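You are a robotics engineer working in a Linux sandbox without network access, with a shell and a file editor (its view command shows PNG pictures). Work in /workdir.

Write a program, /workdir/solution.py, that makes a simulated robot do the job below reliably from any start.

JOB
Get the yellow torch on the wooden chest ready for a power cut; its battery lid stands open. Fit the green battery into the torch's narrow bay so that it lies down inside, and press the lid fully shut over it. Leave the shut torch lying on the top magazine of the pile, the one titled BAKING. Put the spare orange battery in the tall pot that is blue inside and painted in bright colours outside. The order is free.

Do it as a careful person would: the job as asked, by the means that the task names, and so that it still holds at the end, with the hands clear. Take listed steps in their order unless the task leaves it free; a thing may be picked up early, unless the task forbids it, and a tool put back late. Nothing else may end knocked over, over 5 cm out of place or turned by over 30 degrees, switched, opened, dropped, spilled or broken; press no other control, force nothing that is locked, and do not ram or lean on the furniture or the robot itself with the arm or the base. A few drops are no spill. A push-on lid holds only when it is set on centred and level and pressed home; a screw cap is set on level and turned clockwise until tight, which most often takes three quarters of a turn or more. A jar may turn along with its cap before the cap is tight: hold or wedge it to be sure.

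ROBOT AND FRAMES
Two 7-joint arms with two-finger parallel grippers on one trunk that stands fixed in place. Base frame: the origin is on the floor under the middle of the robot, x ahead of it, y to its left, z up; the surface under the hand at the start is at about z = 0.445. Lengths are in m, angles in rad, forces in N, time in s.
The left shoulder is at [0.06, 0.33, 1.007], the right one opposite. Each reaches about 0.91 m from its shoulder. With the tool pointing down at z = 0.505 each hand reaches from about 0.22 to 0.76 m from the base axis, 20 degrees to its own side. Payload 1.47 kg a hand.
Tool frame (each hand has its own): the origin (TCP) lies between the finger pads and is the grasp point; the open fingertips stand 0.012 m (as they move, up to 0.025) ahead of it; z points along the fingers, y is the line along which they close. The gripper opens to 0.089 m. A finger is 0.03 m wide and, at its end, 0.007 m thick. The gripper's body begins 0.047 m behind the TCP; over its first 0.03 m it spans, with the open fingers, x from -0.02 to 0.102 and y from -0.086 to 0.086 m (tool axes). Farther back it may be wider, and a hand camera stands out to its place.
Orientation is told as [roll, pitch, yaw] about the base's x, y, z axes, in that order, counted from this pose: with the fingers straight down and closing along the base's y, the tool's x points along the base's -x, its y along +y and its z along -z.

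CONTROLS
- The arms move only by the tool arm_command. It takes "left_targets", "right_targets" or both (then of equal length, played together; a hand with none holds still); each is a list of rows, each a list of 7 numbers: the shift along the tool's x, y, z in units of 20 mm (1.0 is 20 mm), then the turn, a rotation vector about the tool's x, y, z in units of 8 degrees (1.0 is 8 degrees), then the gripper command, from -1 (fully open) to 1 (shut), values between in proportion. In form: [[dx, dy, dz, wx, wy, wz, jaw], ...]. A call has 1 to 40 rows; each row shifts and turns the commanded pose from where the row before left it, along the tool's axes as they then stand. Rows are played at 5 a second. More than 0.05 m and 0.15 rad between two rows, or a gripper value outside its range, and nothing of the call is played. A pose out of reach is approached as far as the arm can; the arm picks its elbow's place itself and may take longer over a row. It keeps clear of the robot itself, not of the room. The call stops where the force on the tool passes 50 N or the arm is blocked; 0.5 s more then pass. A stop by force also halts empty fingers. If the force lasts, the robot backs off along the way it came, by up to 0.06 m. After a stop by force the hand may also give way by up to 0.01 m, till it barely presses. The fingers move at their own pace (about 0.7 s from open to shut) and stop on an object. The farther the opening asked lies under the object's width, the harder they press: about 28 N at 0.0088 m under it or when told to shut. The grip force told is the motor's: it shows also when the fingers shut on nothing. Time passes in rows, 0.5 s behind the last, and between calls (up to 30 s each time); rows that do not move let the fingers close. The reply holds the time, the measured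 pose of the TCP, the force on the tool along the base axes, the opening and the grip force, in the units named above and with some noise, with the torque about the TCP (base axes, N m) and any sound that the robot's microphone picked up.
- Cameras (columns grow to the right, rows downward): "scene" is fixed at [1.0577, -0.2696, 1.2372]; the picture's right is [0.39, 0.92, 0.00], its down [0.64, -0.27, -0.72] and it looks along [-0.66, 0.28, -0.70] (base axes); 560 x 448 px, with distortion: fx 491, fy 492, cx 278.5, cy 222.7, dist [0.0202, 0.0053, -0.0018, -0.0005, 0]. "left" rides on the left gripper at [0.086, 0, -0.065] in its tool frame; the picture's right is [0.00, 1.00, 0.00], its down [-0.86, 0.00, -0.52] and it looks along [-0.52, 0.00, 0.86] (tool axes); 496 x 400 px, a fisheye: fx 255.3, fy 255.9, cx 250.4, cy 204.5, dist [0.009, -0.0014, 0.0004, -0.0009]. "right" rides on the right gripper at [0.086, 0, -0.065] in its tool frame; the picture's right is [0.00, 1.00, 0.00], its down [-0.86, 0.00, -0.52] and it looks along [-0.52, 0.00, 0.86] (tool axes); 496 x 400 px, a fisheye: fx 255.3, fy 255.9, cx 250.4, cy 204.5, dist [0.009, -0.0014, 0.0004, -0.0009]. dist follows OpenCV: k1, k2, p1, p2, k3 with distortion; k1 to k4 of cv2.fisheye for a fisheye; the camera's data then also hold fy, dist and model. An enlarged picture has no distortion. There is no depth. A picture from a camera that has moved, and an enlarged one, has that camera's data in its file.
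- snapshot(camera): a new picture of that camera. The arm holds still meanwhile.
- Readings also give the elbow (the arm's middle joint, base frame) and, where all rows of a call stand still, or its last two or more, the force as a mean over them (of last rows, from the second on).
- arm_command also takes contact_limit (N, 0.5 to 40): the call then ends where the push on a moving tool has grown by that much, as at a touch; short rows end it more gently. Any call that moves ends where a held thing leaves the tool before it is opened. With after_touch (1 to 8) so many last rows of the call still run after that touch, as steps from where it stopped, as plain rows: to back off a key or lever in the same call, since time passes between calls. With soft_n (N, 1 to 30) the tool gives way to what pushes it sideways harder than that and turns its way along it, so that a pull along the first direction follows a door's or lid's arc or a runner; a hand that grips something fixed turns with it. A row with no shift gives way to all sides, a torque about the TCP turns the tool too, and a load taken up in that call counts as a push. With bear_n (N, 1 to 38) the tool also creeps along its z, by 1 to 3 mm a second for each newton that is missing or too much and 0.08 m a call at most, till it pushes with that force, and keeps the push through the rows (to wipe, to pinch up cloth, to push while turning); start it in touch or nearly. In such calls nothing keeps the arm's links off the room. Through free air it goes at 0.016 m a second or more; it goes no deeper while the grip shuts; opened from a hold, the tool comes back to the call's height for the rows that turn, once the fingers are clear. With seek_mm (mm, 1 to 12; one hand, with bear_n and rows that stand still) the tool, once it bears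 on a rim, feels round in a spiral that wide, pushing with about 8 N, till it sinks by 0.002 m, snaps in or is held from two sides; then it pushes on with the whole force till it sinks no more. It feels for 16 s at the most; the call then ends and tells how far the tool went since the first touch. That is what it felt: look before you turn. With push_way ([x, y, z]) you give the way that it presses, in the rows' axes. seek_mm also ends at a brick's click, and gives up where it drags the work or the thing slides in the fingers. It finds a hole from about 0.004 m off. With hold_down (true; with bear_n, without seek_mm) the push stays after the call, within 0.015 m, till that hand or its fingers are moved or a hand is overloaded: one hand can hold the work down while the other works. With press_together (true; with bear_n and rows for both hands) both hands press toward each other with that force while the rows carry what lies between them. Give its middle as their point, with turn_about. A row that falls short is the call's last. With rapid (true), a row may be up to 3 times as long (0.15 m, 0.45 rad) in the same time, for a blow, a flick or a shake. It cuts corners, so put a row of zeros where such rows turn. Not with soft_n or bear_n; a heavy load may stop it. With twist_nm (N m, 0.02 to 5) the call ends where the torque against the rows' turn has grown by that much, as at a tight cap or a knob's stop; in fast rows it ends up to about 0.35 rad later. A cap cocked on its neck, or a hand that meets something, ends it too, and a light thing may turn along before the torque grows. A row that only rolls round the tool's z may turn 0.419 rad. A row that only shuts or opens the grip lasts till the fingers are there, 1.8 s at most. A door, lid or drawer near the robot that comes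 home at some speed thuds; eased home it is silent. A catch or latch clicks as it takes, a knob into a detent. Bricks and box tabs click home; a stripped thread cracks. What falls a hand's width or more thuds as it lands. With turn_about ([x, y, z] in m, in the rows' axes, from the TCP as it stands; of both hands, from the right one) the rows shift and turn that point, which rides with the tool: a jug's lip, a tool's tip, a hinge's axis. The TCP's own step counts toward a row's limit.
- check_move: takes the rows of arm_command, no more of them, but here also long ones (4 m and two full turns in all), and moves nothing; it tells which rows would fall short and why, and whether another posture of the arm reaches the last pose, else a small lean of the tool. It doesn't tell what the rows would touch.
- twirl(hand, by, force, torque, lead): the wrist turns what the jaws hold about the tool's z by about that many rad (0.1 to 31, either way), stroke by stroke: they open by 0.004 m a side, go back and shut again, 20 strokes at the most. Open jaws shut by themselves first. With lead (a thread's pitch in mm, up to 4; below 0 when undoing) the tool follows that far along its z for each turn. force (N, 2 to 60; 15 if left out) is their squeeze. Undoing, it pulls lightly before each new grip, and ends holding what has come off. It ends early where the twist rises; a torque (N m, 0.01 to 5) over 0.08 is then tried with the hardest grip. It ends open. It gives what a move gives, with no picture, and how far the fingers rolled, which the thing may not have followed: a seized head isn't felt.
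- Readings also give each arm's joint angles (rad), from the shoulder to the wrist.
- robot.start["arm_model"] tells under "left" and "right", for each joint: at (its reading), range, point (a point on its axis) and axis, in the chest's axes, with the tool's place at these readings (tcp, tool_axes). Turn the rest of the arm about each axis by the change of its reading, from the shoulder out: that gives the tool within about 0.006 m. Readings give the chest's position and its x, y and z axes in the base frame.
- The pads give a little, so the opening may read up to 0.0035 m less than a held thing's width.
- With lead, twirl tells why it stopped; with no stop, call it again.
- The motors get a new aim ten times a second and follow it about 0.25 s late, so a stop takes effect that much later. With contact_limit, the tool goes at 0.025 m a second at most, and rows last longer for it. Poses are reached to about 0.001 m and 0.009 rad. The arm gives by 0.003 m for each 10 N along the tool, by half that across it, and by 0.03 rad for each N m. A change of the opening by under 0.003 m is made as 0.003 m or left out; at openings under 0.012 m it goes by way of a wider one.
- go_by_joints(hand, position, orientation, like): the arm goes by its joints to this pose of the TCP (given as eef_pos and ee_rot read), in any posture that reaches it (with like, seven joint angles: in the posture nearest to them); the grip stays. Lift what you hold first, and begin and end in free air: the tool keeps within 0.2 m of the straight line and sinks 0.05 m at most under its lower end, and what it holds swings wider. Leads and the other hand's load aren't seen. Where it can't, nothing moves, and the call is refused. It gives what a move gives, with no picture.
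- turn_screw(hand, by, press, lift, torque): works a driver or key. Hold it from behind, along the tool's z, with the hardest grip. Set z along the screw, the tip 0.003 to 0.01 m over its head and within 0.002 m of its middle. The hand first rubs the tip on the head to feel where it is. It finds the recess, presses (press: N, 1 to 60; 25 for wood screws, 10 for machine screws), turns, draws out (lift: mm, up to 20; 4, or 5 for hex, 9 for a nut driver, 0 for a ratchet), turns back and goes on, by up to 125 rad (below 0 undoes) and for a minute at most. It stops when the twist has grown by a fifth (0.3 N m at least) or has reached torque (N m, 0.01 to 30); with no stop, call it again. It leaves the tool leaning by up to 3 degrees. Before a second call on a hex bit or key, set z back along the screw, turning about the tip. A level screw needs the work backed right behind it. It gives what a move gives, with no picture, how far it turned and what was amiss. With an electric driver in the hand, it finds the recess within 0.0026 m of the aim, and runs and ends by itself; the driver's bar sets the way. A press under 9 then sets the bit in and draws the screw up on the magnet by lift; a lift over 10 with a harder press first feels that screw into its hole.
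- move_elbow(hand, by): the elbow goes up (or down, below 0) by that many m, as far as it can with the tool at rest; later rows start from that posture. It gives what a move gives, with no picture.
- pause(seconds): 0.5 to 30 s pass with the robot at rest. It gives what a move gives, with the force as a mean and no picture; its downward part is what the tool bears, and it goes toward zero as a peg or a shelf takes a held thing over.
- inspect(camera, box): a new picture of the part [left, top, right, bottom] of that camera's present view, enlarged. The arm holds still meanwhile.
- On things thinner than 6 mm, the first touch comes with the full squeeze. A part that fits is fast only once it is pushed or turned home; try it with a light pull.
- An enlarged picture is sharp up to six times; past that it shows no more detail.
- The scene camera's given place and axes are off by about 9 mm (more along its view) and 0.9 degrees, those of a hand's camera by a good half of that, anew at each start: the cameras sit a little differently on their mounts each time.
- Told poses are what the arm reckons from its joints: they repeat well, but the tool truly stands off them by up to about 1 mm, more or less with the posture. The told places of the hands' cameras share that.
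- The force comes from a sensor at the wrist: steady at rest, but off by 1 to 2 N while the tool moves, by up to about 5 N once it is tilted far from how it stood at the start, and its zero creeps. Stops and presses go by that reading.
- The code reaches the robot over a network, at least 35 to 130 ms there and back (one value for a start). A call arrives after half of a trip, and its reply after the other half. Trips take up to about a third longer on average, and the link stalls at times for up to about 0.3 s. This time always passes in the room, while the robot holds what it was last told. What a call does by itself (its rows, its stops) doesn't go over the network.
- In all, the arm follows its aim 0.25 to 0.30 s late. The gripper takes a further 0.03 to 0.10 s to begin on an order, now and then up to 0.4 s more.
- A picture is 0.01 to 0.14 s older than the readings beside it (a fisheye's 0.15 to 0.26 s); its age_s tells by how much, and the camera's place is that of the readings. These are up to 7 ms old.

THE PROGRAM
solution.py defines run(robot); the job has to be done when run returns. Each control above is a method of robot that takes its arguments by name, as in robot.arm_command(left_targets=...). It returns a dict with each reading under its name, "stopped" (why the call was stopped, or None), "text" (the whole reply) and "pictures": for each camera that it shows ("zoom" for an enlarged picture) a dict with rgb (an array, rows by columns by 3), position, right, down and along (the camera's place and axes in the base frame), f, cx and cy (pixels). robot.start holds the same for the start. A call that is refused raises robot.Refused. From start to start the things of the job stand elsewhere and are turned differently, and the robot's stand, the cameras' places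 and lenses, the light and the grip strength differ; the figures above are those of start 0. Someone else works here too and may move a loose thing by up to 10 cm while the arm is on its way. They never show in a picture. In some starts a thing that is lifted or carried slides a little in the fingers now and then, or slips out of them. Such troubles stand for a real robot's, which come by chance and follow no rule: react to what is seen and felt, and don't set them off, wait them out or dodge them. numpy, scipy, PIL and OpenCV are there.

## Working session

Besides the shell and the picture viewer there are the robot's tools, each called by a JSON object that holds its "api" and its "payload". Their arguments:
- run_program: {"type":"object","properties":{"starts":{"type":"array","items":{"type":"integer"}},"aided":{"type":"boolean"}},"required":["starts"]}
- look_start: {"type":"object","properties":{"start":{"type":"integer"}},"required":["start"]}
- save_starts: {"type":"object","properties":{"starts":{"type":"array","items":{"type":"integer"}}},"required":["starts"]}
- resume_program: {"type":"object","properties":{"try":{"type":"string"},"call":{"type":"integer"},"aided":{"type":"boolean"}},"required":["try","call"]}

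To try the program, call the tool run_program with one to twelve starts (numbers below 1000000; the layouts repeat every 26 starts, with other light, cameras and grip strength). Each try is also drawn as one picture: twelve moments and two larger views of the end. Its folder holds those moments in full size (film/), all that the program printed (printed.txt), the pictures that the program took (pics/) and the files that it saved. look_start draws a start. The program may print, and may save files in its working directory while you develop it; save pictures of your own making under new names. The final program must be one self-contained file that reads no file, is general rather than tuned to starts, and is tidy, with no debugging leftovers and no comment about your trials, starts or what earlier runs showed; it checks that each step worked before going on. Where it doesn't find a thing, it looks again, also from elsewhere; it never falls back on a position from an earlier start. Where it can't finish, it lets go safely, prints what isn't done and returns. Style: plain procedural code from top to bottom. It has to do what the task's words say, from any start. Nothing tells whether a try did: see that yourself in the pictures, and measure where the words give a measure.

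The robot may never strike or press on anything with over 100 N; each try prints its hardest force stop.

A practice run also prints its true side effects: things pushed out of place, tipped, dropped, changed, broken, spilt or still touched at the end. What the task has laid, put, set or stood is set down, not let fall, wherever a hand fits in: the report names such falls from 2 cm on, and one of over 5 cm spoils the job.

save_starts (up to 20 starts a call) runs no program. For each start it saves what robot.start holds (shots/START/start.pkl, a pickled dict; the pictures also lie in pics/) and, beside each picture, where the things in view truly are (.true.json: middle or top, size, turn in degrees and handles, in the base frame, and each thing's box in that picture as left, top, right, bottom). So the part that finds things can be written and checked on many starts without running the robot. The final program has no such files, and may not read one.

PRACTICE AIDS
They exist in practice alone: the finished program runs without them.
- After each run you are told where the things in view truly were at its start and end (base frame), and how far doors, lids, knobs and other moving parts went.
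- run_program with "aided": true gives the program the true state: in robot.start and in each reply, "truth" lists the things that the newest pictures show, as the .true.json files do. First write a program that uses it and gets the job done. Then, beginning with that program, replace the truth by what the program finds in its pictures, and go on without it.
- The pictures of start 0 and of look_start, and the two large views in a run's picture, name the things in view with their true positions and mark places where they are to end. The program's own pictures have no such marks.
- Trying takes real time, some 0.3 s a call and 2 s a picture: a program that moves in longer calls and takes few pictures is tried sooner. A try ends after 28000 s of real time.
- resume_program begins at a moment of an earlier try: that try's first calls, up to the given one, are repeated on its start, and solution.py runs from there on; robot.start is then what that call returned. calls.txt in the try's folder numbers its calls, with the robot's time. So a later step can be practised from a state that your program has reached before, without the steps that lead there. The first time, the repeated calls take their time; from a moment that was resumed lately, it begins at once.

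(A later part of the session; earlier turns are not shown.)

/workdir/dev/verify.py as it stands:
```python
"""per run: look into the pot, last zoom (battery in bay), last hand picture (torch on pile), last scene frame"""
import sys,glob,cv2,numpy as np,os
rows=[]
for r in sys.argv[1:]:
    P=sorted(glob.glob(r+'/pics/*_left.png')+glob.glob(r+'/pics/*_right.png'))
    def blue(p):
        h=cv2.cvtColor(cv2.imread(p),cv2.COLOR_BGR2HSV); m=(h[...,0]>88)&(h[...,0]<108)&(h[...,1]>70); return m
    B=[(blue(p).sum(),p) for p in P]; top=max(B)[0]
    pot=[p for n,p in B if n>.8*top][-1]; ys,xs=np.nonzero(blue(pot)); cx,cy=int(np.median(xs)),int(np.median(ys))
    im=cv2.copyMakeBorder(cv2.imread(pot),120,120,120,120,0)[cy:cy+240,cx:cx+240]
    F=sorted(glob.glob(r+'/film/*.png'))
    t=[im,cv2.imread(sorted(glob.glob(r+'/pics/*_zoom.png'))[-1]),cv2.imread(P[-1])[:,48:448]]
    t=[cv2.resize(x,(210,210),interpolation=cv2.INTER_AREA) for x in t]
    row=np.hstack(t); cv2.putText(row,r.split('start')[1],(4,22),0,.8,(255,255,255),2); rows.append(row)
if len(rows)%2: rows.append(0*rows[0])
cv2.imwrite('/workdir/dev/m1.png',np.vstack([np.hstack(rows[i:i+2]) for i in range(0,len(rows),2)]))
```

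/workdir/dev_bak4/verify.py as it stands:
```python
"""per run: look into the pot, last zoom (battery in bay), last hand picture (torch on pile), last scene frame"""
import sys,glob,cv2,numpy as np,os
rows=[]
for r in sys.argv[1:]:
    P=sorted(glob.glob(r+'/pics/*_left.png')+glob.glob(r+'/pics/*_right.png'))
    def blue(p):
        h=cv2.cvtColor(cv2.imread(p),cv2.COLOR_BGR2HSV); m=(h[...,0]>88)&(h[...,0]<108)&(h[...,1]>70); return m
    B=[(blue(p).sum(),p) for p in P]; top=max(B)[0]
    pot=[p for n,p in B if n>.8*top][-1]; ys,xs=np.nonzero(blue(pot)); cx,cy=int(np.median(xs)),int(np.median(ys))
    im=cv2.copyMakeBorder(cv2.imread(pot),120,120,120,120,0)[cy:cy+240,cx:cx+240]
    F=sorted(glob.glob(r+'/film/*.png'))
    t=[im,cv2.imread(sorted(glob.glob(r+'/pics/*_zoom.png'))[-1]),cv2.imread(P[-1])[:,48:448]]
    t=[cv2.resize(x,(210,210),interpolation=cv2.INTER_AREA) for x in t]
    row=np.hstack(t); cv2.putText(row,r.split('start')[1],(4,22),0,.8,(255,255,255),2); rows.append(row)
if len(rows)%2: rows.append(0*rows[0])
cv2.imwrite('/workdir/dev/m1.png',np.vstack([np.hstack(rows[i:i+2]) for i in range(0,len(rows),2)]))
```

{"api": "run_program", "payload": {"starts": [218,219,220,221,222,223,224,225,226,227,228,229]}}

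```text
start 218: the program ran to its end; ended at 381 s after 253 calls; force stops 0; side effects: none; picture: runs/049_start218/film.png
truly, at the start (base frame, m): rechargeable battery middle [0.535, -0.227, 0.461], turned -129.0 degrees; battery bay of the torch top [0.589, -0.084, 0.45], turned -74.0 degrees; battery lid of the torch middle [0.636, -0.07, 0.532], turned to 100.0 degrees (shut 0.0, open 100.0); torch middle [0.57, -0.089, 0.473], turned -74.0 degrees; magazine middle [0.535, 0.166, 0.479], turned 91.0 degrees; rechargeable battery middle [0.719, -0.144, 0.461], turned -125.0 degrees; painted pot middle [0.414, -0.181, 0.52], turned 92.0 degrees; magazine middle [0.535, 0.161, 0.471], turned 98.0 degrees; magazine middle [0.535, 0.159, 0.464], turned 90.0 degrees; magazine middle [0.535, 0.166, 0.456], turned 96.0 degrees; magazine middle [0.535, 0.162, 0.449], turned 94.0 degrees; chest lid middle [0.59, 0.19, 0.428], turned to -0.0 degrees (shut 0.0, open 98.0); torch switch middle [0.532, -0.1, 0.51], turned to -0.0 degrees (shut 0.0, open 50.0)
truly, at the end (base frame, m): rechargeable battery middle [0.532, 0.186, 0.503], turned 2.0 degrees; battery bay of the torch top [0.535, 0.186, 0.487], turned 2.0 degrees; battery lid of the torch middle [0.535, 0.184, 0.528], turned to -0.0 degrees (shut 0.0, open 100.0); torch middle [0.535, 0.166, 0.51], turned 2.0 degrees; magazine middle [0.535, 0.166, 0.479], turned 91.0 degrees; painted pot middle [0.414, -0.181, 0.52], turned 92.0 degrees; disc player remote play key middle [0.452, 0.512, 0.466], slid to -0.0 (shut 0.0, open 0.002); disc player remote stop key middle [0.488, 0.512, 0.466], slid to -0.0 (shut 0.0, open 0.002); disc player remote eject key middle [0.522, 0.512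, 0.466], slid to -0.0 (shut 0.0, open 0.002); tv remote channel up key middle [0.468, 0.422, 0.466], slid to -0.0 (shut 0.0, open 0.002); tv remote power key middle [0.432, 0.422, 0.466], slid to -0.0 (shut 0.0, open 0.002); disc player remote middle [0.54, 0.512, 0.455], turned 90.0 degrees; tv remote mute key middle [0.502, 0.422, 0.466], slid to -0.0 (shut 0.0, open 0.002); tv remote middle [0.52, 0.422, 0.455], turned 90.0 degrees; torch switch middle [0.537, 0.127, 0.548], turned to -0.0 degrees (shut 0.0, open 50.0)
truly, parts that move: battery lid of the torch turns from 0 (shut) to 100 (open) degrees: 100 at the start, -0 to 100 on the way, -0 at the end; chest lid turns from 0 (shut) to 98 (open) degrees: -0 at the start, -0 to -0 on the way, -0 at the end; torch switch turns from 0 (shut) to 50 (open) degrees: -0 at the start, -0 to -0 on the way, -0 at the end; tv remote mute key slides from 0 (shut) to 2 (open) mm: -0 at the start, -0 to -0 on the way, -0 at the end; tv remote channel up key slides from 0 (shut) to 2 (open) mm: -0 at the start, -0 to -0 on the way, -0 at the end; tv remote power key slides from 0 (shut) to 2 (open) mm: -0 at the start, -0 to -0 on the way, -0 at the end; disc player remote play key slides from 0 (shut) to 2 (open) mm: -0 at the start, -0 to -0 on the way, -0 at the end; disc player remote stop key slides from 0 (shut) to 2 (open) mm: -0 at the start, -0 to -0 on the way, -0 at the end
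pot_orange: the orange slipped out of the fingers
The job is done.

start 219: the program ran to its end; ended at 265 s after 185 calls; force stops 1, the hardest at 50 N; side effects: none; picture: runs/049_start219/film.png
truly, at the start (base frame, m): rechargeable battery middle [0.653, -0.135, 0.461], turned 149.0 degrees; battery bay of the torch top [0.464, -0.161, 0.45], turned -18.0 degrees; battery lid of the torch middle [0.478, -0.115, 0.532], turned to 100.0 degrees (shut 0.0, open 100.0); torch middle [0.457, -0.18, 0.473], turned -18.0 degrees; magazine middle [0.369, 0.194, 0.479], turned 91.0 degrees; rechargeable battery middle [0.639, -0.279, 0.461], turned 101.0 degrees; painted pot middle [0.293, -0.127, 0.52], turned 114.0 degrees; torch switch middle [0.446, -0.217, 0.51], turned to -0.0 degrees (shut 0.0, open 50.0)
truly, at the end (base frame, m): rechargeable battery middle [0.373, 0.214, 0.503], turned 2.0 degrees; battery bay of the torch top [0.37, 0.214, 0.487], turned 2.0 degrees; battery lid of the torch middle [0.371, 0.212, 0.528], turned to -0.0 degrees (shut 0.0, open 100.0); torch middle [0.371, 0.194, 0.51], turned 2.0 degrees; magazine middle [0.369, 0.194, 0.479], turned 91.0 degrees; painted pot middle [0.293, -0.127, 0.52], turned 114.0 degrees; disc player remote eject key middle [0.356, 0.54, 0.466], slid to -0.0 (shut 0.0, open 0.002); disc player remote middle [0.374, 0.54, 0.455], turned 90.0 degrees; disc player remote stop key middle [0.322, 0.54, 0.466], slid to -0.0 (shut 0.0, open 0.002); tv remote mute key middle [0.336, 0.45, 0.466], slid to -0.0 (shut 0.0, open 0.002); tv remote middle [0.354, 0.45, 0.455], turned 90.0 degrees; disc player remote play key middle [0.286, 0.54, 0.466], slid to -0.0 (shut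 0.0, open 0.002); tv remote channel up key middle [0.302, 0.45, 0.466], slid to -0.0 (shut 0.0, open 0.002); tv remote power key middle [0.266, 0.45, 0.466], slid to -0.0 (shut 0.0, open 0.002); torch switch middle [0.372, 0.155, 0.548], turned to -0.0 degrees (shut 0.0, open 50.0); magazine middle [0.369, 0.189, 0.471], turned 98.0 degrees
truly, parts that move: battery lid of the torch turns from 0 (shut) to 100 (open) degrees: 100 at the start, -0 to 100 on the way, -0 at the end; torch switch turns from 0 (shut) to 50 (open) degrees: -0 at the start, -0 to -0 on the way, -0 at the end; chest lid turns from 0 (shut) to 98 (open) degrees: -0 at the start, -0 to -0 on the way, -0 at the end; tv remote mute key slides from 0 (shut) to 2 (open) mm: -0 at the start, -0 to -0 on the way, -0 at the end; tv remote channel up key slides from 0 (shut) to 2 (open) mm: -0 at the start, -0 to -0 on the way, -0 at the end; tv remote power key slides from 0 (shut) to 2 (open) mm: -0 at the start, -0 to -0 on the way, -0 at the end; disc player remote eject key slides from 0 (shut) to 2 (open) mm: -0 at the start, -0 to -0 on the way, -0 at the end; disc player remote stop key slides from 0 (shut) to 2 (open) mm: -0 at the start, -0 to -0 on the way, -0 at the end
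fit_green: the green is not where it was
The job is done.

start 220: the program ran to its end; ended at 230 s after 149 calls; force stops 0; side effects: none; picture: runs/049_start220/film.png
truly, at the start (base frame, m): rechargeable battery middle [0.642, -0.12, 0.461], turned 137.0 degrees; battery bay of the torch top [0.531, 0.075, 0.45], turned 9.0 degrees; battery lid of the torch middle [0.523, 0.123, 0.532], turned to 100.0 degrees (shut 0.0, open 100.0); torch middle [0.534, 0.055, 0.473], turned 9.0 degrees; magazine middle [0.485, 0.358, 0.479], turned 91.0 degrees; rechargeable battery middle [0.47, -0.209, 0.461], turned -130.0 degrees; painted pot middle [0.38, -0.023, 0.52], turned -139.0 degrees; torch switch middle [0.54, 0.017, 0.51], turned to -0.0 degrees (shut 0.0, open 50.0); magazine middle [0.485, 0.353, 0.471], turned 98.0 degrees; magazine middle [0.485, 0.351, 0.464], turned 90.0 degrees
truly, at the end (base frame, m): rechargeable battery middle [0.488, 0.38, 0.504], turned 2.0 degrees; battery bay of the torch top [0.485, 0.38, 0.487], turned 2.0 degrees; battery lid of the torch middle [0.485, 0.378, 0.528], turned to -0.0 degrees (shut 0.0, open 100.0); torch middle [0.486, 0.36, 0.51], turned 2.0 degrees; magazine middle [0.485, 0.358, 0.479], turned 91.0 degrees; rechargeable battery middle [0.38, -0.023, 0.465], turned -131.0 degrees; painted pot middle [0.38, -0.023, 0.52], turned -139.0 degrees; tv remote mute key middle [0.452, 0.614, 0.466], slid to -0.0 (shut 0.0, open 0.002); tv remote channel up key middle [0.418, 0.614, 0.466], slid to -0.0 (shut 0.0, open 0.002); torch switch middle [0.487, 0.321, 0.548], turned to -0.0 degrees (shut 0.0, open 50.0); tv remote power key middle [0.382, 0.614, 0.466], slid to -0.0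 (shut 0.0, open 0.002); tv remote middle [0.47, 0.614, 0.455], turned 90.0 degrees; magazine middle [0.485, 0.353, 0.471], turned 98.0 degrees; disc player remote eject key middle [0.472, 0.704, 0.466], slid to -0.0 (shut 0.0, open 0.002); disc player remote stop key middle [0.438, 0.704, 0.466], slid to -0.0 (shut 0.0, open 0.002); disc player remote play key middle [0.402, 0.704, 0.466], slid to -0.0 (shut 0.0, open 0.002)
truly, parts that move: battery lid of the torch turns from 0 (shut) to 100 (open) degrees: 100 at the start, -0 to 100 on the way, -0 at the end; torch switch turns from 0 (shut) to 50 (open) degrees: -0 at the start, -0 to -0 on the way, -0 at the end; chest lid turns from 0 (shut) to 98 (open) degrees: -0 at the start, -0 to -0 on the way, -0 at the end; tv remote mute key slides from 0 (shut) to 2 (open) mm: -0 at the start, -0 to -0 on the way, -0 at the end; tv remote channel up key slides from 0 (shut) to 2 (open) mm: -0 at the start, -0 to -0 on the way, -0 at the end; tv remote power key slides from 0 (shut) to 2 (open) mm: -0 at the start, -0 to -0 on the way, -0 at the end; disc player remote eject key slides from 0 (shut) to 2 (open) mm: -0 at the start, -0 to -0 on the way, -0 at the end; disc player remote stop key slides from 0 (shut) to 2 (open) mm: -0 at the start, -0 to -0 on the way, -0 at the end
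The job is done.

start 221: the program ran to its end; ended at 252 s after 166 calls; force stops 0; side effects: none; picture: runs/049_start221/film.png
truly, at the start (base frame, m): rechargeable battery middle [0.538, 0.003, 0.461], turned -12.0 degrees; battery bay of the torch top [0.311, 0.012, 0.45], turned -147.0 degrees; battery lid of the torch middle [0.338, -0.029, 0.532], turned to 100.0 degrees (shut 0.0, open 100.0); torch middle [0.3, 0.029, 0.473], turned -147.0 degrees; magazine middle [0.4, 0.244, 0.479], turned 91.0 degrees; rechargeable battery middle [0.69, -0.179, 0.461], turned 139.0 degrees; painted pot middle [0.35, -0.162, 0.52], turned -117.0 degrees; torch switch middle [0.279, 0.062, 0.51], turned to -0.0 degrees (shut 0.0, open 50.0)
truly, at the end (base frame, m): rechargeable battery middle [0.405, 0.228, 0.503], turned -178.0 degrees; battery bay of the torch top [0.403, 0.228, 0.487], turned -179.0 degrees; battery lid of the torch middle [0.403, 0.229, 0.528], turned to -0.0 degrees (shut 0.0, open 100.0); torch middle [0.402, 0.248, 0.51], turned -179.0 degrees; magazine middle [0.4, 0.244, 0.479], turned 91.0 degrees; rechargeable battery middle [0.354, -0.163, 0.465], turned 139.0 degrees; painted pot middle [0.35, -0.162, 0.52], turned -117.0 degrees; disc player remote eject key middle [0.387, 0.59, 0.466], slid to -0.0 (shut 0.0, open 0.002); tv remote mute key middle [0.367, 0.5, 0.466], slid to -0.0 (shut 0.0, open 0.002); tv remote middle [0.385, 0.5, 0.455], turned 90.0 degrees; disc player remote middle [0.405, 0.59, 0.455], turned 90.0 degrees; disc player remote stop key middle [0.353, 0.59, 0.466], slid to -0.0 (shut 0.0, open 0.002); tv remote channel up key middle [0.333, 0.5, 0.466], slid to -0.0 (shut 0.0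, open 0.002); disc player remote play key middle [0.317, 0.59, 0.466], slid to -0.0 (shut 0.0, open 0.002); tv remote power key middle [0.297, 0.5, 0.466], slid to -0.0 (shut 0.0, open 0.002); torch switch middle [0.401, 0.287, 0.548], turned to -0.0 degrees (shut 0.0, open 50.0)
truly, parts that move: battery lid of the torch turns from 0 (shut) to 100 (open) degrees: 100 at the start, -0 to 100 on the way, -0 at the end; torch switch turns from 0 (shut) to 50 (open) degrees: -0 at the start, -0 to -0 on the way, -0 at the end; chest lid turns from 0 (shut) to 98 (open) degrees: -0 at the start, -0 to -0 on the way, -0 at the end; tv remote mute key slides from 0 (shut) to 2 (open) mm: -0 at the start, -0 to -0 on the way, -0 at the end; tv remote channel up key slides from 0 (shut) to 2 (open) mm: -0 at the start, -0 to -0 on the way, -0 at the end; disc player remote eject key slides from 0 (shut) to 2 (open) mm: -0 at the start, -0 to -0 on the way, -0 at the end; disc player remote stop key slides from 0 (shut) to 2 (open) mm: -0 at the start, -0 to -0 on the way, -0 at the end; disc player remote play key slides from 0 (shut) to 2 (open) mm: -0 at the start, -0 to -0 on the way, -0 at the end
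The job is done.

start 222: the program ran to its end; ended at 268 s after 187 calls; force stops 0; side effects: none; picture: runs/049_start222/film.png
truly, at the start (base frame, m): rechargeable battery middle [0.461, -0.087, 0.461], turned 45.0 degrees; battery bay of the torch top [0.552, 0.048, 0.45], turned 124.0 degrees; battery lid of the torch middle [0.512, 0.02, 0.532], turned to 100.0 degrees (shut 0.0, open 100.0); torch middle [0.569, 0.059, 0.473], turned 124.0 degrees; magazine middle [0.435, 0.347, 0.479], turned 91.0 degrees; rechargeable battery middle [0.404, -0.184, 0.461], turned 112.0 degrees; painted pot middle [0.312, -0.006, 0.52], turned 99.0 degrees; magazine middle [0.435, 0.342, 0.471], turned 98.0 degrees; magazine middle [0.435, 0.34, 0.464], turned 90.0 degrees; magazine middle [0.435, 0.347, 0.456], turned 96.0 degrees; magazine middle [0.435, 0.343, 0.449], turned 94.0 degrees; chest lid middle [0.49, 0.24, 0.428], turned to -0.0 degrees (shut 0.0, open 98.0); torch switch middle [0.601, 0.081, 0.51], turned to -0.0 degrees (shut 0.0, open 50.0)
truly, at the end (base frame, m): rechargeable battery middle [0.436, 0.326, 0.503], turned -179.0 degrees; battery bay of the torch top [0.437, 0.326, 0.487], turned -178.0 degrees; battery lid of the torch middle [0.437, 0.327, 0.528], turned to -0.0 degrees (shut 0.0, open 100.0); torch middle [0.436, 0.346, 0.51], turned -178.0 degrees; magazine middle [0.435, 0.347, 0.479], turned 91.0 degrees; painted pot middle [0.312, -0.006, 0.52], turned 100.0 degrees; torch switch middle [0.435, 0.385, 0.548], turned to -0.0 degrees (shut 0.0, open 50.0); tv remote mute key middle [0.402, 0.603, 0.466], slid to -0.0 (shut 0.0, open 0.002); tv remote middle [0.42, 0.603, 0.455], turned 90.0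 degrees; tv remote channel up key middle [0.368, 0.603, 0.466], slid to -0.0 (shut 0.0, open 0.002); tv remote power key middle [0.332, 0.603, 0.466], slid to -0.0 (shut 0.0, open 0.002); magazine middle [0.435, 0.342, 0.471], turned 98.0 degrees; magazine middle [0.435, 0.34, 0.464], turned 90.0 degrees; magazine middle [0.435, 0.347, 0.456], turned 96.0 degrees; magazine middle [0.435, 0.343, 0.449], turned 94.0 degrees; chest lid middle [0.49, 0.24, 0.428], turned to -0.0 degrees (shut 0.0, open 98.0)
truly, parts that move: battery lid of the torch turns from 0 (shut) to 100 (open) degrees: 100 at the start, -0 to 100 on the way, -0 at the end; chest lid turns from 0 (shut) to 98 (open) degrees: -0 at the start, -0 to -0 on the way, -0 at the end; torch switch turns from 0 (shut) to 50 (open) degrees: -0 at the start, -0 to -0 on the way, -0 at the end; tv remote mute key slides from 0 (shut) to 2 (open) mm: -0 at the start, -0 to -0 on the way, -0 at the end; tv remote channel up key slides from 0 (shut) to 2 (open) mm: -0 at the start, -0 to -0 on the way, -0 at the end; tv remote power key slides from 0 (shut) to 2 (open) mm: -0 at the start, -0 to -0 on the way, -0 at the end; disc player remote eject key slides from 0 (shut) to 2 (open) mm: -0 at the start, -0 to -0 on the way, -0 at the end; disc player remote stop key slides from 0 (shut) to 2 (open) mm: -0 at the start, -0 to -0 on the way, -0 at the end
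fit_green: the green is not where it was
The job is done.

start 223: the program ran to its end; ended at 536 s after 357 calls; force stops 0; side effects: none; picture: runs/049_start223/film.png
truly, at the start (base frame, m): rechargeable battery middle [0.668, -0.162, 0.461], turned -167.0 degrees; battery bay of the torch top [0.642, -0.003, 0.45], turned 168.0 degrees; battery lid of the torch middle [0.632, -0.05, 0.532], turned to 100.0 degrees (shut 0.0, open 100.0); torch middle [0.647, 0.017, 0.473], turned 168.0 degrees; magazine middle [0.387, 0.244, 0.479], turned 91.0 degrees; rechargeable battery middle [0.588, -0.213, 0.461], turned 163.0 degrees; painted pot middle [0.479, -0.032, 0.52], turned 170.0 degrees; torch switch middle [0.655, 0.055, 0.51], turned to -0.0 degrees (shut 0.0, open 50.0); chest lid middle [0.49, 0.19, 0.428], turned to -0.0 degrees (shut 0.0, open 98.0); magazine middle [0.387, 0.239, 0.471], turned 98.0 degrees; magazine middle [0.387, 0.237, 0.464], turned 90.0 degrees; magazine middle [0.387, 0.244, 0.456], turned 96.0 degrees; magazine middle [0.387, 0.24, 0.449], turned 94.0 degrees
truly, at the end (base frame, m): rechargeable battery middle [0.393, 0.222, 0.503], turned -178.0 degrees; battery bay of the torch top [0.39, 0.222, 0.487], turned -178.0 degrees; battery lid of the torch middle [0.39, 0.223, 0.528], turned to -0.0 degrees (shut 0.0, open 100.0); torch middle [0.389, 0.242, 0.51], turned -178.0 degrees; magazine middle [0.387, 0.244, 0.479], turned 91.0 degrees; painted pot middle [0.516, 0.021, 0.52], turned 171.0 degrees; tv remote mute key middle [0.354, 0.5, 0.466], slid to -0.0 (shut 0.0, open 0.002); disc player remote middle [0.392, 0.59, 0.455], turned 90.0 degrees; tv remote middle [0.372, 0.5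, 0.455], turned 90.0 degrees; tv remote channel up key middle [0.32, 0.5, 0.466], slid to -0.0 (shut 0.0, open 0.002); tv remote power key middle [0.284, 0.5, 0.466], slid to -0.0 (shut 0.0, open 0.002); torch switch middle [0.387, 0.281, 0.548], turned to -0.0 degrees (shut 0.0, open 50.0); magazine middle [0.387, 0.239, 0.471], turned 98.0 degrees; magazine middle [0.387, 0.237, 0.464], turned 90.0 degrees; magazine middle [0.387, 0.244, 0.456], turned 96.0 degrees; magazine middle [0.387, 0.24, 0.449], turned 94.0 degrees
truly, parts that move: battery lid of the torch turns from 0 (shut) to 100 (open) degrees: 100 at the start, -0 to 100 on the way, -0 at the end; torch switch turns from 0 (shut) to 50 (open) degrees: -0 at the start, -0 to -0 on the way, -0 at the end; chest lid turns from 0 (shut) to 98 (open) degrees: -0 at the start, -0 to -0 on the way, -0 at the end; tv remote mute key slides from 0 (shut) to 2 (open) mm: -0 at the start, -0 to -0 on the way, -0 at the end; tv remote channel up key slides from 0 (shut) to 2 (open) mm: -0 at the start, -0 to -0 on the way, -0 at the end; tv remote power key slides from 0 (shut) to 2 (open) mm: -0 at the start, -0 to -0 on the way, -0 at the end; disc player remote eject key slides from 0 (shut) to 2 (open) mm: -0 at the start, -0 to -0 on the way, -0 at the end; disc player remote stop key slides from 0 (shut) to 2 (open) mm: -0 at the start, -0 to -0 on the way, -0 at the end
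pot_orange: the orange slipped out of the fingers
pot_orange: the pot is not where it was
fit_green: the torch lay where the fingers could not take it
fit_green: the torch slipped out of the fingers
The job is done.

start 224: the program ran to its end; ended at 387 s after 244 calls; force stops 0; side effects: none; picture: runs/049_start224/film.png
truly, at the start (base frame, m): rechargeable battery middle [0.725, -0.204, 0.461], turned -100.0 degrees; battery bay of the torch top [0.578, -0.008, 0.45], turned -64.0 degrees; battery lid of the torch middle [0.622, 0.013, 0.532], turned to 100.0 degrees (shut 0.0, open 100.0); torch middle [0.56, -0.017, 0.473], turned -64.0 degrees; magazine middle [0.485, 0.292, 0.479], turned 91.0 degrees; rechargeable battery middle [0.697, -0.277, 0.461], turned -56.0 degrees; painted pot middle [0.393, -0.031, 0.52], turned 48.0 degrees; magazine middle [0.485, 0.287, 0.471], turned 98.0 degrees; torch switch middle [0.525, -0.034, 0.51], turned to -0.0 degrees (shut 0.0, open 50.0); magazine middle [0.485, 0.285, 0.464], turned 90.0 degrees; magazine middle [0.485, 0.292, 0.456], turned 96.0 degrees; chest lid middle [0.54, 0.19, 0.428], turned to -0.0 degrees (shut 0.0, open 98.0); magazine middle [0.485, 0.288, 0.449], turned 94.0 degrees
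truly, at the end (base frame, m): rechargeable battery middle [0.493, 0.274, 0.504], turned -178.0 degrees; battery bay of the torch top [0.49, 0.274, 0.487], turned -178.0 degrees; battery lid of the torch middle [0.49, 0.276, 0.528], turned to -0.0 degrees (shut 0.0, open 100.0); torch middle [0.489, 0.294, 0.51], turned -178.0 degrees; magazine middle [0.485, 0.292, 0.479], turned 91.0 degrees; painted pot middle [0.393, -0.031, 0.52], turned 48.0 degrees; tv remote mute key middle [0.452, 0.548, 0.466], slid to -0.0 (shut 0.0, open 0.002); tv remote channel up key middle [0.418, 0.548, 0.466], slid to -0.0 (shut 0.0, open 0.002); torch switch middle [0.488, 0.333, 0.548], turned to -0.0 degrees (shut 0.0, open 50.0); tv remote middle [0.47, 0.548, 0.455], turned 90.0 degrees; tv remote power key middle [0.382, 0.548, 0.466], slid to -0.0 (shut 0.0, open 0.002); disc player remote eject key middle [0.472, 0.638, 0.466], slid to -0.0 (shut 0.0, open 0.002); disc player remote stop key middle [0.438, 0.638, 0.466], slid to -0.0 (shut 0.0, open 0.002); disc player remote play key middle [0.402, 0.638, 0.466], slid to -0.0 (shut 0.0, open 0.002); disc player remote middle [0.49, 0.638, 0.455], turned 90.0 degrees; magazine middle [0.485, 0.287, 0.471], turned 98.0 degrees
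truly, parts that move: battery lid of the torch turns from 0 (shut) to 100 (open) degrees: 100 at the start, -0 to 100 on the way, -0 at the end; torch switch turns from 0 (shut) to 50 (open) degrees: -0 at the start, -0 to -0 on the way, -0 at the end; chest lid turns from 0 (shut) to 98 (open) degrees: -0 at the start, -0 to -0 on the way, -0 at the end; tv remote mute key slides from 0 (shut) to 2 (open) mm: -0 at the start, -0 to -0 on the way, -0 at the end; tv remote channel up key slides from 0 (shut) to 2 (open) mm: -0 at the start, -0 to -0 on the way, -0 at the end; tv remote power key slides from 0 (shut) to 2 (open) mm: -0 at the start, -0 to -0 on the way, -0 at the end; disc player remote eject key slides from 0 (shut) to 2 (open) mm: -0 at the start, -0 to -0 on the way, -0 at the end; disc player remote stop key slides from 0 (shut) to 2 (open) mm: -0 at the start, -0 to -0 on the way, -0 at the end
fit_green: the torch slipped out of the fingers
fit_green: the torch lay where the fingers could not take it
The job is done.

start 225: the program ran to its end; ended at 327 s after 230 calls; force stops 0; side effects: none; picture: runs/049_start225/film.png
truly, at the start (base frame, m): rechargeable battery middle [0.71, -0.048, 0.461], turned 12.0 degrees; battery bay of the torch top [0.5, -0.036, 0.45], turned -7.0 degrees; battery lid of the torch middle [0.506, 0.013, 0.532], turned to 100.0 degrees (shut 0.0, open 100.0); torch middle [0.498, -0.056, 0.473], turned -7.0 degrees; magazine middle [0.407, 0.194, 0.479], turned 91.0 degrees; rechargeable battery middle [0.691, -0.224, 0.461], turned 9.0 degrees; painted pot middle [0.369, -0.252, 0.52], turned -13.0 degrees
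truly, at the end (base frame, m): rechargeable battery middle [0.409, 0.215, 0.504], turned 2.0 degrees; battery bay of the torch top [0.407, 0.215, 0.487], turned 3.0 degrees; battery lid of the torch middle [0.407, 0.213, 0.528], turned to -0.0 degrees (shut 0.0, open 100.0); torch middle [0.408, 0.195, 0.51], turned 3.0 degrees; magazine middle [0.407, 0.194, 0.479], turned 91.0 degrees; painted pot middle [0.369, -0.252, 0.52], turned -13.0 degrees; disc player remote eject key middle [0.394, 0.54, 0.466], slid to -0.0 (shut 0.0, open 0.002); disc player remote middle [0.412, 0.54, 0.455], turned 90.0 degrees; disc player remote stop key middle [0.36, 0.54, 0.466], slid to -0.0 (shut 0.0, open 0.002); tv remote mute key middle [0.374, 0.45, 0.466], slid to -0.0 (shut 0.0, open 0.002); tv remote middle [0.392, 0.45, 0.455], turned 90.0 degrees; tv remote channel up key middle [0.34, 0.45, 0.466], slid to -0.0 (shut 0.0, open 0.002); tv remote power key middle [0.304, 0.45, 0.466], slid to -0.0 (shut 0.0, open 0.002); torch switch middle [0.409, 0.156, 0.548], turned to -0.0 degrees (shut 0.0, open 50.0); magazine middle [0.407, 0.189, 0.471], turned 98.0 degrees; magazine middle [0.407, 0.194, 0.456], turned 96.0 degrees
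truly, parts that move: battery lid of the torch turns from 0 (shut) to 100 (open) degrees: 100 at the start, -0 to 100 on the way, -0 at the end; chest lid turns from 0 (shut) to 98 (open) degrees: -0 at the start, -0 to -0 on the way, -0 at the end; tv remote mute key slides from 0 (shut) to 2 (open) mm: -0 at the start, -0 to -0 on the way, -0 at the end; tv remote channel up key slides from 0 (shut) to 2 (open) mm: -0 at the start, -0 to -0 on the way, -0 at the end; tv remote power key slides from 0 (shut) to 2 (open) mm: -0 at the start, -0 to -0 on the way, -0 at the end; torch switch turns from 0 (shut) to 50 (open) degrees: -0 at the start, -0 to -0 on the way, -0 at the end; disc player remote eject key slides from 0 (shut) to 2 (open) mm: -0 at the start, -0 to -0 on the way, -0 at the end; disc player remote stop key slides from 0 (shut) to 2 (open) mm: -0 at the start, -0 to -0 on the way, -0 at the end
fit_green: the fingers did not close on the green
fit_green: the green lay where the fingers could not take it
The job is done.

start 226: the program ran to its end; ended at 221 s after 146 calls; force stops 0; side effects: none; picture: runs/049_start226/film.png
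truly, at the start (base frame, m): rechargeable battery middle [0.678, -0.061, 0.461], turned -55.0 degrees; battery bay of the torch top [0.587, -0.243, 0.45], turned -95.0 degrees; battery lid of the torch middle [0.636, -0.248, 0.532], turned to 100.0 degrees (shut 0.0, open 100.0); torch middle [0.567, -0.242, 0.473], turned -95.0 degrees; magazine middle [0.485, 0.26, 0.479], turned 91.0 degrees; rechargeable battery middle [0.342, -0.16, 0.461], turned -25.0 degrees; painted pot middle [0.345, -0.318, 0.52], turned 114.0 degrees; torch switch middle [0.529, -0.238, 0.51], turned to -0.0 degrees (shut 0.0, open 50.0)
truly, at the end (base frame, m): rechargeable battery middle [0.489, 0.235, 0.503], turned -176.0 degrees; battery bay of the torch top [0.487, 0.235, 0.487], turned -177.0 degrees; battery lid of the torch middle [0.487, 0.236, 0.528], turned to -0.0 degrees (shut 0.0, open 100.0); torch middle [0.486, 0.255, 0.51], turned -177.0 degrees; magazine middle [0.485, 0.26, 0.479], turned 91.0 degrees; rechargeable battery middle [0.345, -0.318, 0.465], turned -27.0 degrees; painted pot middle [0.345, -0.318, 0.52], turned 114.0 degrees; tv remote mute key middle [0.452, 0.516, 0.466], slid to -0.0 (shut 0.0, open 0.002); tv remote channel up key middle [0.418, 0.516, 0.466], slid to -0.0 (shut 0.0, open 0.002); tv remote middle [0.47, 0.516, 0.455], turned 90.0 degrees; tv remote power key middle [0.382, 0.516, 0.466], slid to -0.0 (shut 0.0, open 0.002); torch switch middle [0.483, 0.293, 0.548], turned to -0.0 degrees (shut 0.0, open 50.0); magazine middle [0.485, 0.255, 0.471], turned 98.0 degrees; magazine middle [0.485, 0.253, 0.464], turned 90.0 degrees; magazine middle [0.485, 0.26, 0.456], turned 96.0 degrees; magazine middle [0.485, 0.256, 0.449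], turned 94.0 degrees
truly, parts that move: battery lid of the torch turns from 0 (shut) to 100 (open) degrees: 100 at the start, -0 to 100 on the way, -0 at the end; torch switch turns from 0 (shut) to 50 (open) degrees: -0 at the start, -0 to -0 on the way, -0 at the end; chest lid turns from 0 (shut) to 98 (open) degrees: -0 at the start, -0 to -0 on the way, -0 at the end; tv remote mute key slides from 0 (shut) to 2 (open) mm: -0 at the start, -0 to -0 on the way, -0 at the end; tv remote channel up key slides from 0 (shut) to 2 (open) mm: -0 at the start, -0 to -0 on the way, -0 at the end; disc player remote eject key slides from 0 (shut) to 2 (open) mm: -0 at the start, -0 to -0 on the way, -0 at the end; disc player remote stop key slides from 0 (shut) to 2 (open) mm: -0 at the start, -0 to -0 on the way, -0 at the end; tv remote power key slides from 0 (shut) to 2 (open) mm: -0 at the start, -0 to -0 on the way, -0 at the end
The job is done.

start 227: the program ran to its end; ended at 353 s after 236 calls; force stops 0; side effects: none; picture: runs/049_start227/film.png
truly, at the start (base frame, m): rechargeable battery middle [0.727, 0.048, 0.461], turned -50.0 degrees; battery bay of the torch top [0.575, 0.042, 0.45], turned 163.0 degrees; battery lid of the torch middle [0.561, -0.005, 0.532], turned to 100.0 degrees (shut 0.0, open 100.0); torch middle [0.58, 0.061, 0.473], turned 163.0 degrees; magazine middle [0.455, 0.294, 0.479], turned 91.0 degrees; rechargeable battery middle [0.534, -0.204, 0.461], turned -142.0 degrees; painted pot middle [0.375, 0.052, 0.52], turned 59.0 degrees; torch switch middle [0.592, 0.098, 0.51], turned to -0.0 degrees (shut 0.0, open 50.0); magazine middle [0.455, 0.289, 0.471], turned 98.0 degrees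; magazine middle [0.455, 0.287, 0.464], turned 90.0 degrees
truly, at the end (base frame, m): rechargeable battery middle [0.458, 0.274, 0.503], turned -179.0 degrees; battery bay of the torch top [0.455, 0.274, 0.487], turned -179.0 degrees; battery lid of the torch middle [0.455, 0.276, 0.528], turned to -0.0 degrees (shut 0.0, open 100.0); torch middle [0.455, 0.294, 0.51], turned -179.0 degrees; magazine middle [0.455, 0.294, 0.479], turned 91.0 degrees; painted pot middle [0.375, 0.052, 0.52], turned 59.0 degrees; tv remote mute key middle [0.422, 0.55, 0.466], slid to -0.0 (shut 0.0, open 0.002); torch switch middle [0.454, 0.333, 0.548], turned to -0.0 degrees (shut 0.0, open 50.0); tv remote channel up key middle [0.388, 0.55, 0.466], slid to -0.0 (shut 0.0, open 0.002); tv remote middle [0.44, 0.55, 0.455], turned 90.0 degrees; tv remote power key middle [0.352, 0.55, 0.466], slid to -0.0 (shut 0.0, open 0.002); disc player remote eject key middle [0.442, 0.64, 0.466], slid to -0.0 (shut 0.0, open 0.002); disc player remote stop key middle [0.408, 0.64, 0.466], slid to -0.0 (shut 0.0, open 0.002); disc player remote middle [0.46, 0.64, 0.455], turned 90.0 degrees; disc player remote play key middle [0.372, 0.64, 0.466], slid to -0.0 (shut 0.0, open 0.002); magazine middle [0.455, 0.289, 0.471], turned 98.0 degrees
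truly, parts that move: battery lid of the torch turns from 0 (shut) to 100 (open) degrees: 100 at the start, -0 to 100 on the way, -0 at the end; torch switch turns from 0 (shut) to 50 (open) degrees: -0 at the start, -0 to -0 on the way, -0 at the end; chest lid turns from 0 (shut) to 98 (open) degrees: -0 at the start, -0 to -0 on the way, -0 at the end; tv remote mute key slides from 0 (shut) to 2 (open) mm: -0 at the start, -0 to -0 on the way, -0 at the end; tv remote channel up key slides from 0 (shut) to 2 (open) mm: -0 at the start, -0 to -0 on the way, -0 at the end; tv remote power key slides from 0 (shut) to 2 (open) mm: -0 at the start, -0 to -0 on the way, -0 at the end; disc player remote eject key slides from 0 (shut) to 2 (open) mm: -0 at the start, -0 to -0 on the way, -0 at the end; disc player remote stop key slides from 0 (shut) to 2 (open) mm: -0 at the start, -0 to -0 on the way, -0 at the end
fit_green: the green slipped out of the fingers
The job is done.

start 228: the program ran to its end; ended at 352 s after 224 calls; force stops 0; side effects: none; picture: runs/049_start228/film.png
truly, at the start (base frame, m): rechargeable battery middle [0.696, -0.15, 0.461], turned 129.0 degrees; battery bay of the torch top [0.478, -0.027, 0.45], turned -88.0 degrees; battery lid of the torch middle [0.527, -0.025, 0.532], turned to 100.0 degrees (shut 0.0, open 100.0); torch middle [0.458, -0.027, 0.473], turned -88.0 degrees; magazine middle [0.535, 0.298, 0.479], turned 91.0 degrees; rechargeable battery middle [0.582, -0.264, 0.461], turned 124.0 degrees; painted pot middle [0.504, -0.162, 0.52], turned -91.0 degrees; magazine middle [0.535, 0.293, 0.471], turned 98.0 degrees; magazine middle [0.535, 0.291, 0.464], turned 90.0 degrees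; magazine middle [0.535, 0.298, 0.456], turned 96.0 degrees; magazine middle [0.535, 0.294, 0.449], turned 94.0 degrees; chest lid middle [0.59, 0.19, 0.428], turned to -0.0 degrees (shut 0.0, open 98.0); torch switch middle [0.419, -0.029, 0.51], turned to -0.0 degrees (shut 0.0, open 50.0)
truly, at the end (base frame, m): rechargeable battery middle [0.534, 0.314, 0.503], turned 3.0 degrees; battery bay of the torch top [0.537, 0.314, 0.487], turned 3.0 degrees; battery lid of the torch middle [0.537, 0.313, 0.528], turned to -0.0 degrees (shut 0.0, open 100.0); torch middle [0.538, 0.294, 0.51], turned 3.0 degrees; magazine middle [0.535, 0.298, 0.479], turned 91.0 degrees; rechargeable battery middle [0.502, -0.162, 0.465], turned 122.0 degrees; painted pot middle [0.504, -0.162, 0.52], turned -91.0 degrees; tv remote channel up key middle [0.468, 0.554, 0.466], slid to -0.0 (shut 0.0, open 0.002); tv remote power key middle [0.432, 0.554, 0.466], slid to -0.0 (shut 0.0, open 0.002); tv remote mute key middle [0.502, 0.554, 0.466], slid to -0.0 (shut 0.0, open 0.002); tv remote middle [0.52, 0.554, 0.455], turned 90.0 degrees; disc player remote play key middle [0.452, 0.644, 0.466], slid to -0.0 (shut 0.0, open 0.002); disc player remote stop key middle [0.488, 0.644, 0.466], slid to -0.0 (shut 0.0, open 0.002); disc player remote eject key middle [0.522, 0.644, 0.466], slid to -0.0 (shut 0.0, open 0.002); disc player remote middle [0.54, 0.644, 0.455], turned 90.0 degrees; torch switch middle [0.54, 0.256, 0.548], turned to -0.0 degrees (shut 0.0, open 50.0)
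truly, parts that move: battery lid of the torch turns from 0 (shut) to 100 (open) degrees: 100 at the start, -0 to 100 on the way, -0 at the end; chest lid turns from 0 (shut) to 98 (open) degrees: -0 at the start, -0 to -0 on the way, -0 at the end; torch switch turns from 0 (shut) to 50 (open) degrees: -0 at the start, -0 to -0 on the way, -0 at the end; tv remote channel up key slides from 0 (shut) to 2 (open) mm: -0 at the start, -0 to -0 on the way, -0 at the end; tv remote power key slides from 0 (shut) to 2 (open) mm: -0 at the start, -0 to -0 on the way, -0 at the end; tv remote mute key slides from 0 (shut) to 2 (open) mm: -0 at the start, -0 to -0 on the way, -0 at the end; disc player remote play key slides from 0 (shut) to 2 (open) mm: -0 at the start, -0 to -0 on the way, -0 at the end; disc player remote stop key slides from 0 (shut) to 2 (open) mm: -0 at the start, -0 to -0 on the way, -0 at the end
fit_green: the fingers did not close on the torch
fit_green: the torch lay where the fingers could not take it
The job is done.

start 229: the program ran to its end; ended at 319 s after 204 calls; force stops 0; side effects: none; picture: runs/049_start229/film.png
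truly, at the start (base frame, m): rechargeable battery middle [0.573, -0.084, 0.461], turned 108.0 degrees; battery bay of the torch top [0.503, 0.045, 0.45], turned -9.0 degrees; battery lid of the torch middle [0.511, 0.093, 0.532], turned to 100.0 degrees (shut 0.0, open 100.0); torch middle [0.5, 0.025, 0.473], turned -9.0 degrees; magazine middle [0.53, 0.294, 0.479], turned 91.0 degrees; rechargeable battery middle [0.71, 0.007, 0.461], turned 134.0 degrees; painted pot middle [0.537, -0.218, 0.52], turned -5.0 degrees; torch switch middle [0.494, -0.013, 0.51], turned to -0.0 degrees (shut 0.0, open 50.0); magazine middle [0.53, 0.289, 0.471], turned 98.0 degrees; magazine middle [0.53, 0.287, 0.464], turned 90.0 degrees; magazine middle [0.53, 0.294, 0.456], turned 96.0 degrees; magazine middle [0.53, 0.29, 0.449], turned 94.0 degrees; chest lid middle [0.54, 0.24, 0.428], turned to -0.0 degrees (shut 0.0, open 98.0)
truly, at the end (base frame, m): rechargeable battery middle [0.536, 0.318, 0.503], turned 2.0 degrees; battery bay of the torch top [0.533, 0.318, 0.487], turned 2.0 degrees; battery lid of the torch middle [0.533, 0.316, 0.528], turned to -0.0 degrees (shut 0.0, open 100.0); torch middle [0.533, 0.298, 0.51], turned 2.0 degrees; magazine middle [0.53, 0.294, 0.479], turned 91.0 degrees; painted pot middle [0.536, -0.218, 0.52], turned -5.0 degrees; tv remote channel up key middle [0.463, 0.55, 0.466], slid to -0.0 (shut 0.0, open 0.002); tv remote power key middle [0.427, 0.55, 0.466], slid to -0.0 (shut 0.0, open 0.002); tv remote mute key middle [0.497, 0.55, 0.466], slid to -0.0 (shut 0.0, open 0.002); tv remote middle [0.515, 0.55, 0.455], turned 90.0 degrees; disc player remote play key middle [0.447, 0.64, 0.466], slid to -0.0 (shut 0.0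, open 0.002); disc player remote stop key middle [0.483, 0.64, 0.466], slid to -0.0 (shut 0.0, open 0.002); disc player remote eject key middle [0.517, 0.64, 0.466], slid to -0.0 (shut 0.0, open 0.002); disc player remote middle [0.535, 0.64, 0.455], turned 90.0 degrees; torch switch middle [0.534, 0.259, 0.548], turned to -0.0 degrees (shut 0.0, open 50.0); magazine middle [0.53, 0.289, 0.471], turned 98.0 degrees
truly, parts that move: battery lid of the torch turns from 0 (shut) to 100 (open) degrees: 100 at the start, -0 to 100 on the way, -0 at the end; torch switch turns from 0 (shut) to 50 (open) degrees: -0 at the start, -0 to -0 on the way, -0 at the end; chest lid turns from 0 (shut) to 98 (open) degrees: -0 at the start, -0 to -0 on the way, -0 at the end; tv remote channel up key slides from 0 (shut) to 2 (open) mm: -0 at the start, -0 to -0 on the way, -0 at the end; tv remote power key slides from 0 (shut) to 2 (open) mm: -0 at the start, -0 to -0 on the way, -0 at the end; tv remote mute key slides from 0 (shut) to 2 (open) mm: -0 at the start, -0 to -0 on the way, -0 at the end; disc player remote play key slides from 0 (shut) to 2 (open) mm: -0 at the start, -0 to -0 on the way, -0 at the end; disc player remote stop key slides from 0 (shut) to 2 (open) mm: -0 at the start, -0 to -0 on the way, -0 at the end
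lay_torch: the torch slipped out of the fingers
The job is done.
```

```bash
cd /workdir && cmp solution.py final_v4.py && echo same && python dev/verify.py runs/049_start2{18,19,20,21,22,23,24,25,26,27,28,29} ; ls runs/049_start223; cat runs/049_start223/printed.txt | head -60
```

```text
same
calls.txt
film
film.png
pics
printed.txt
solution.py
pot_orange: the orange slipped out of the fingers
pot_orange: the pot is not where it was
fit_green: the torch lay where the fingers could not take it
fit_green: the torch slipped out of the fingers
The job is done.
```

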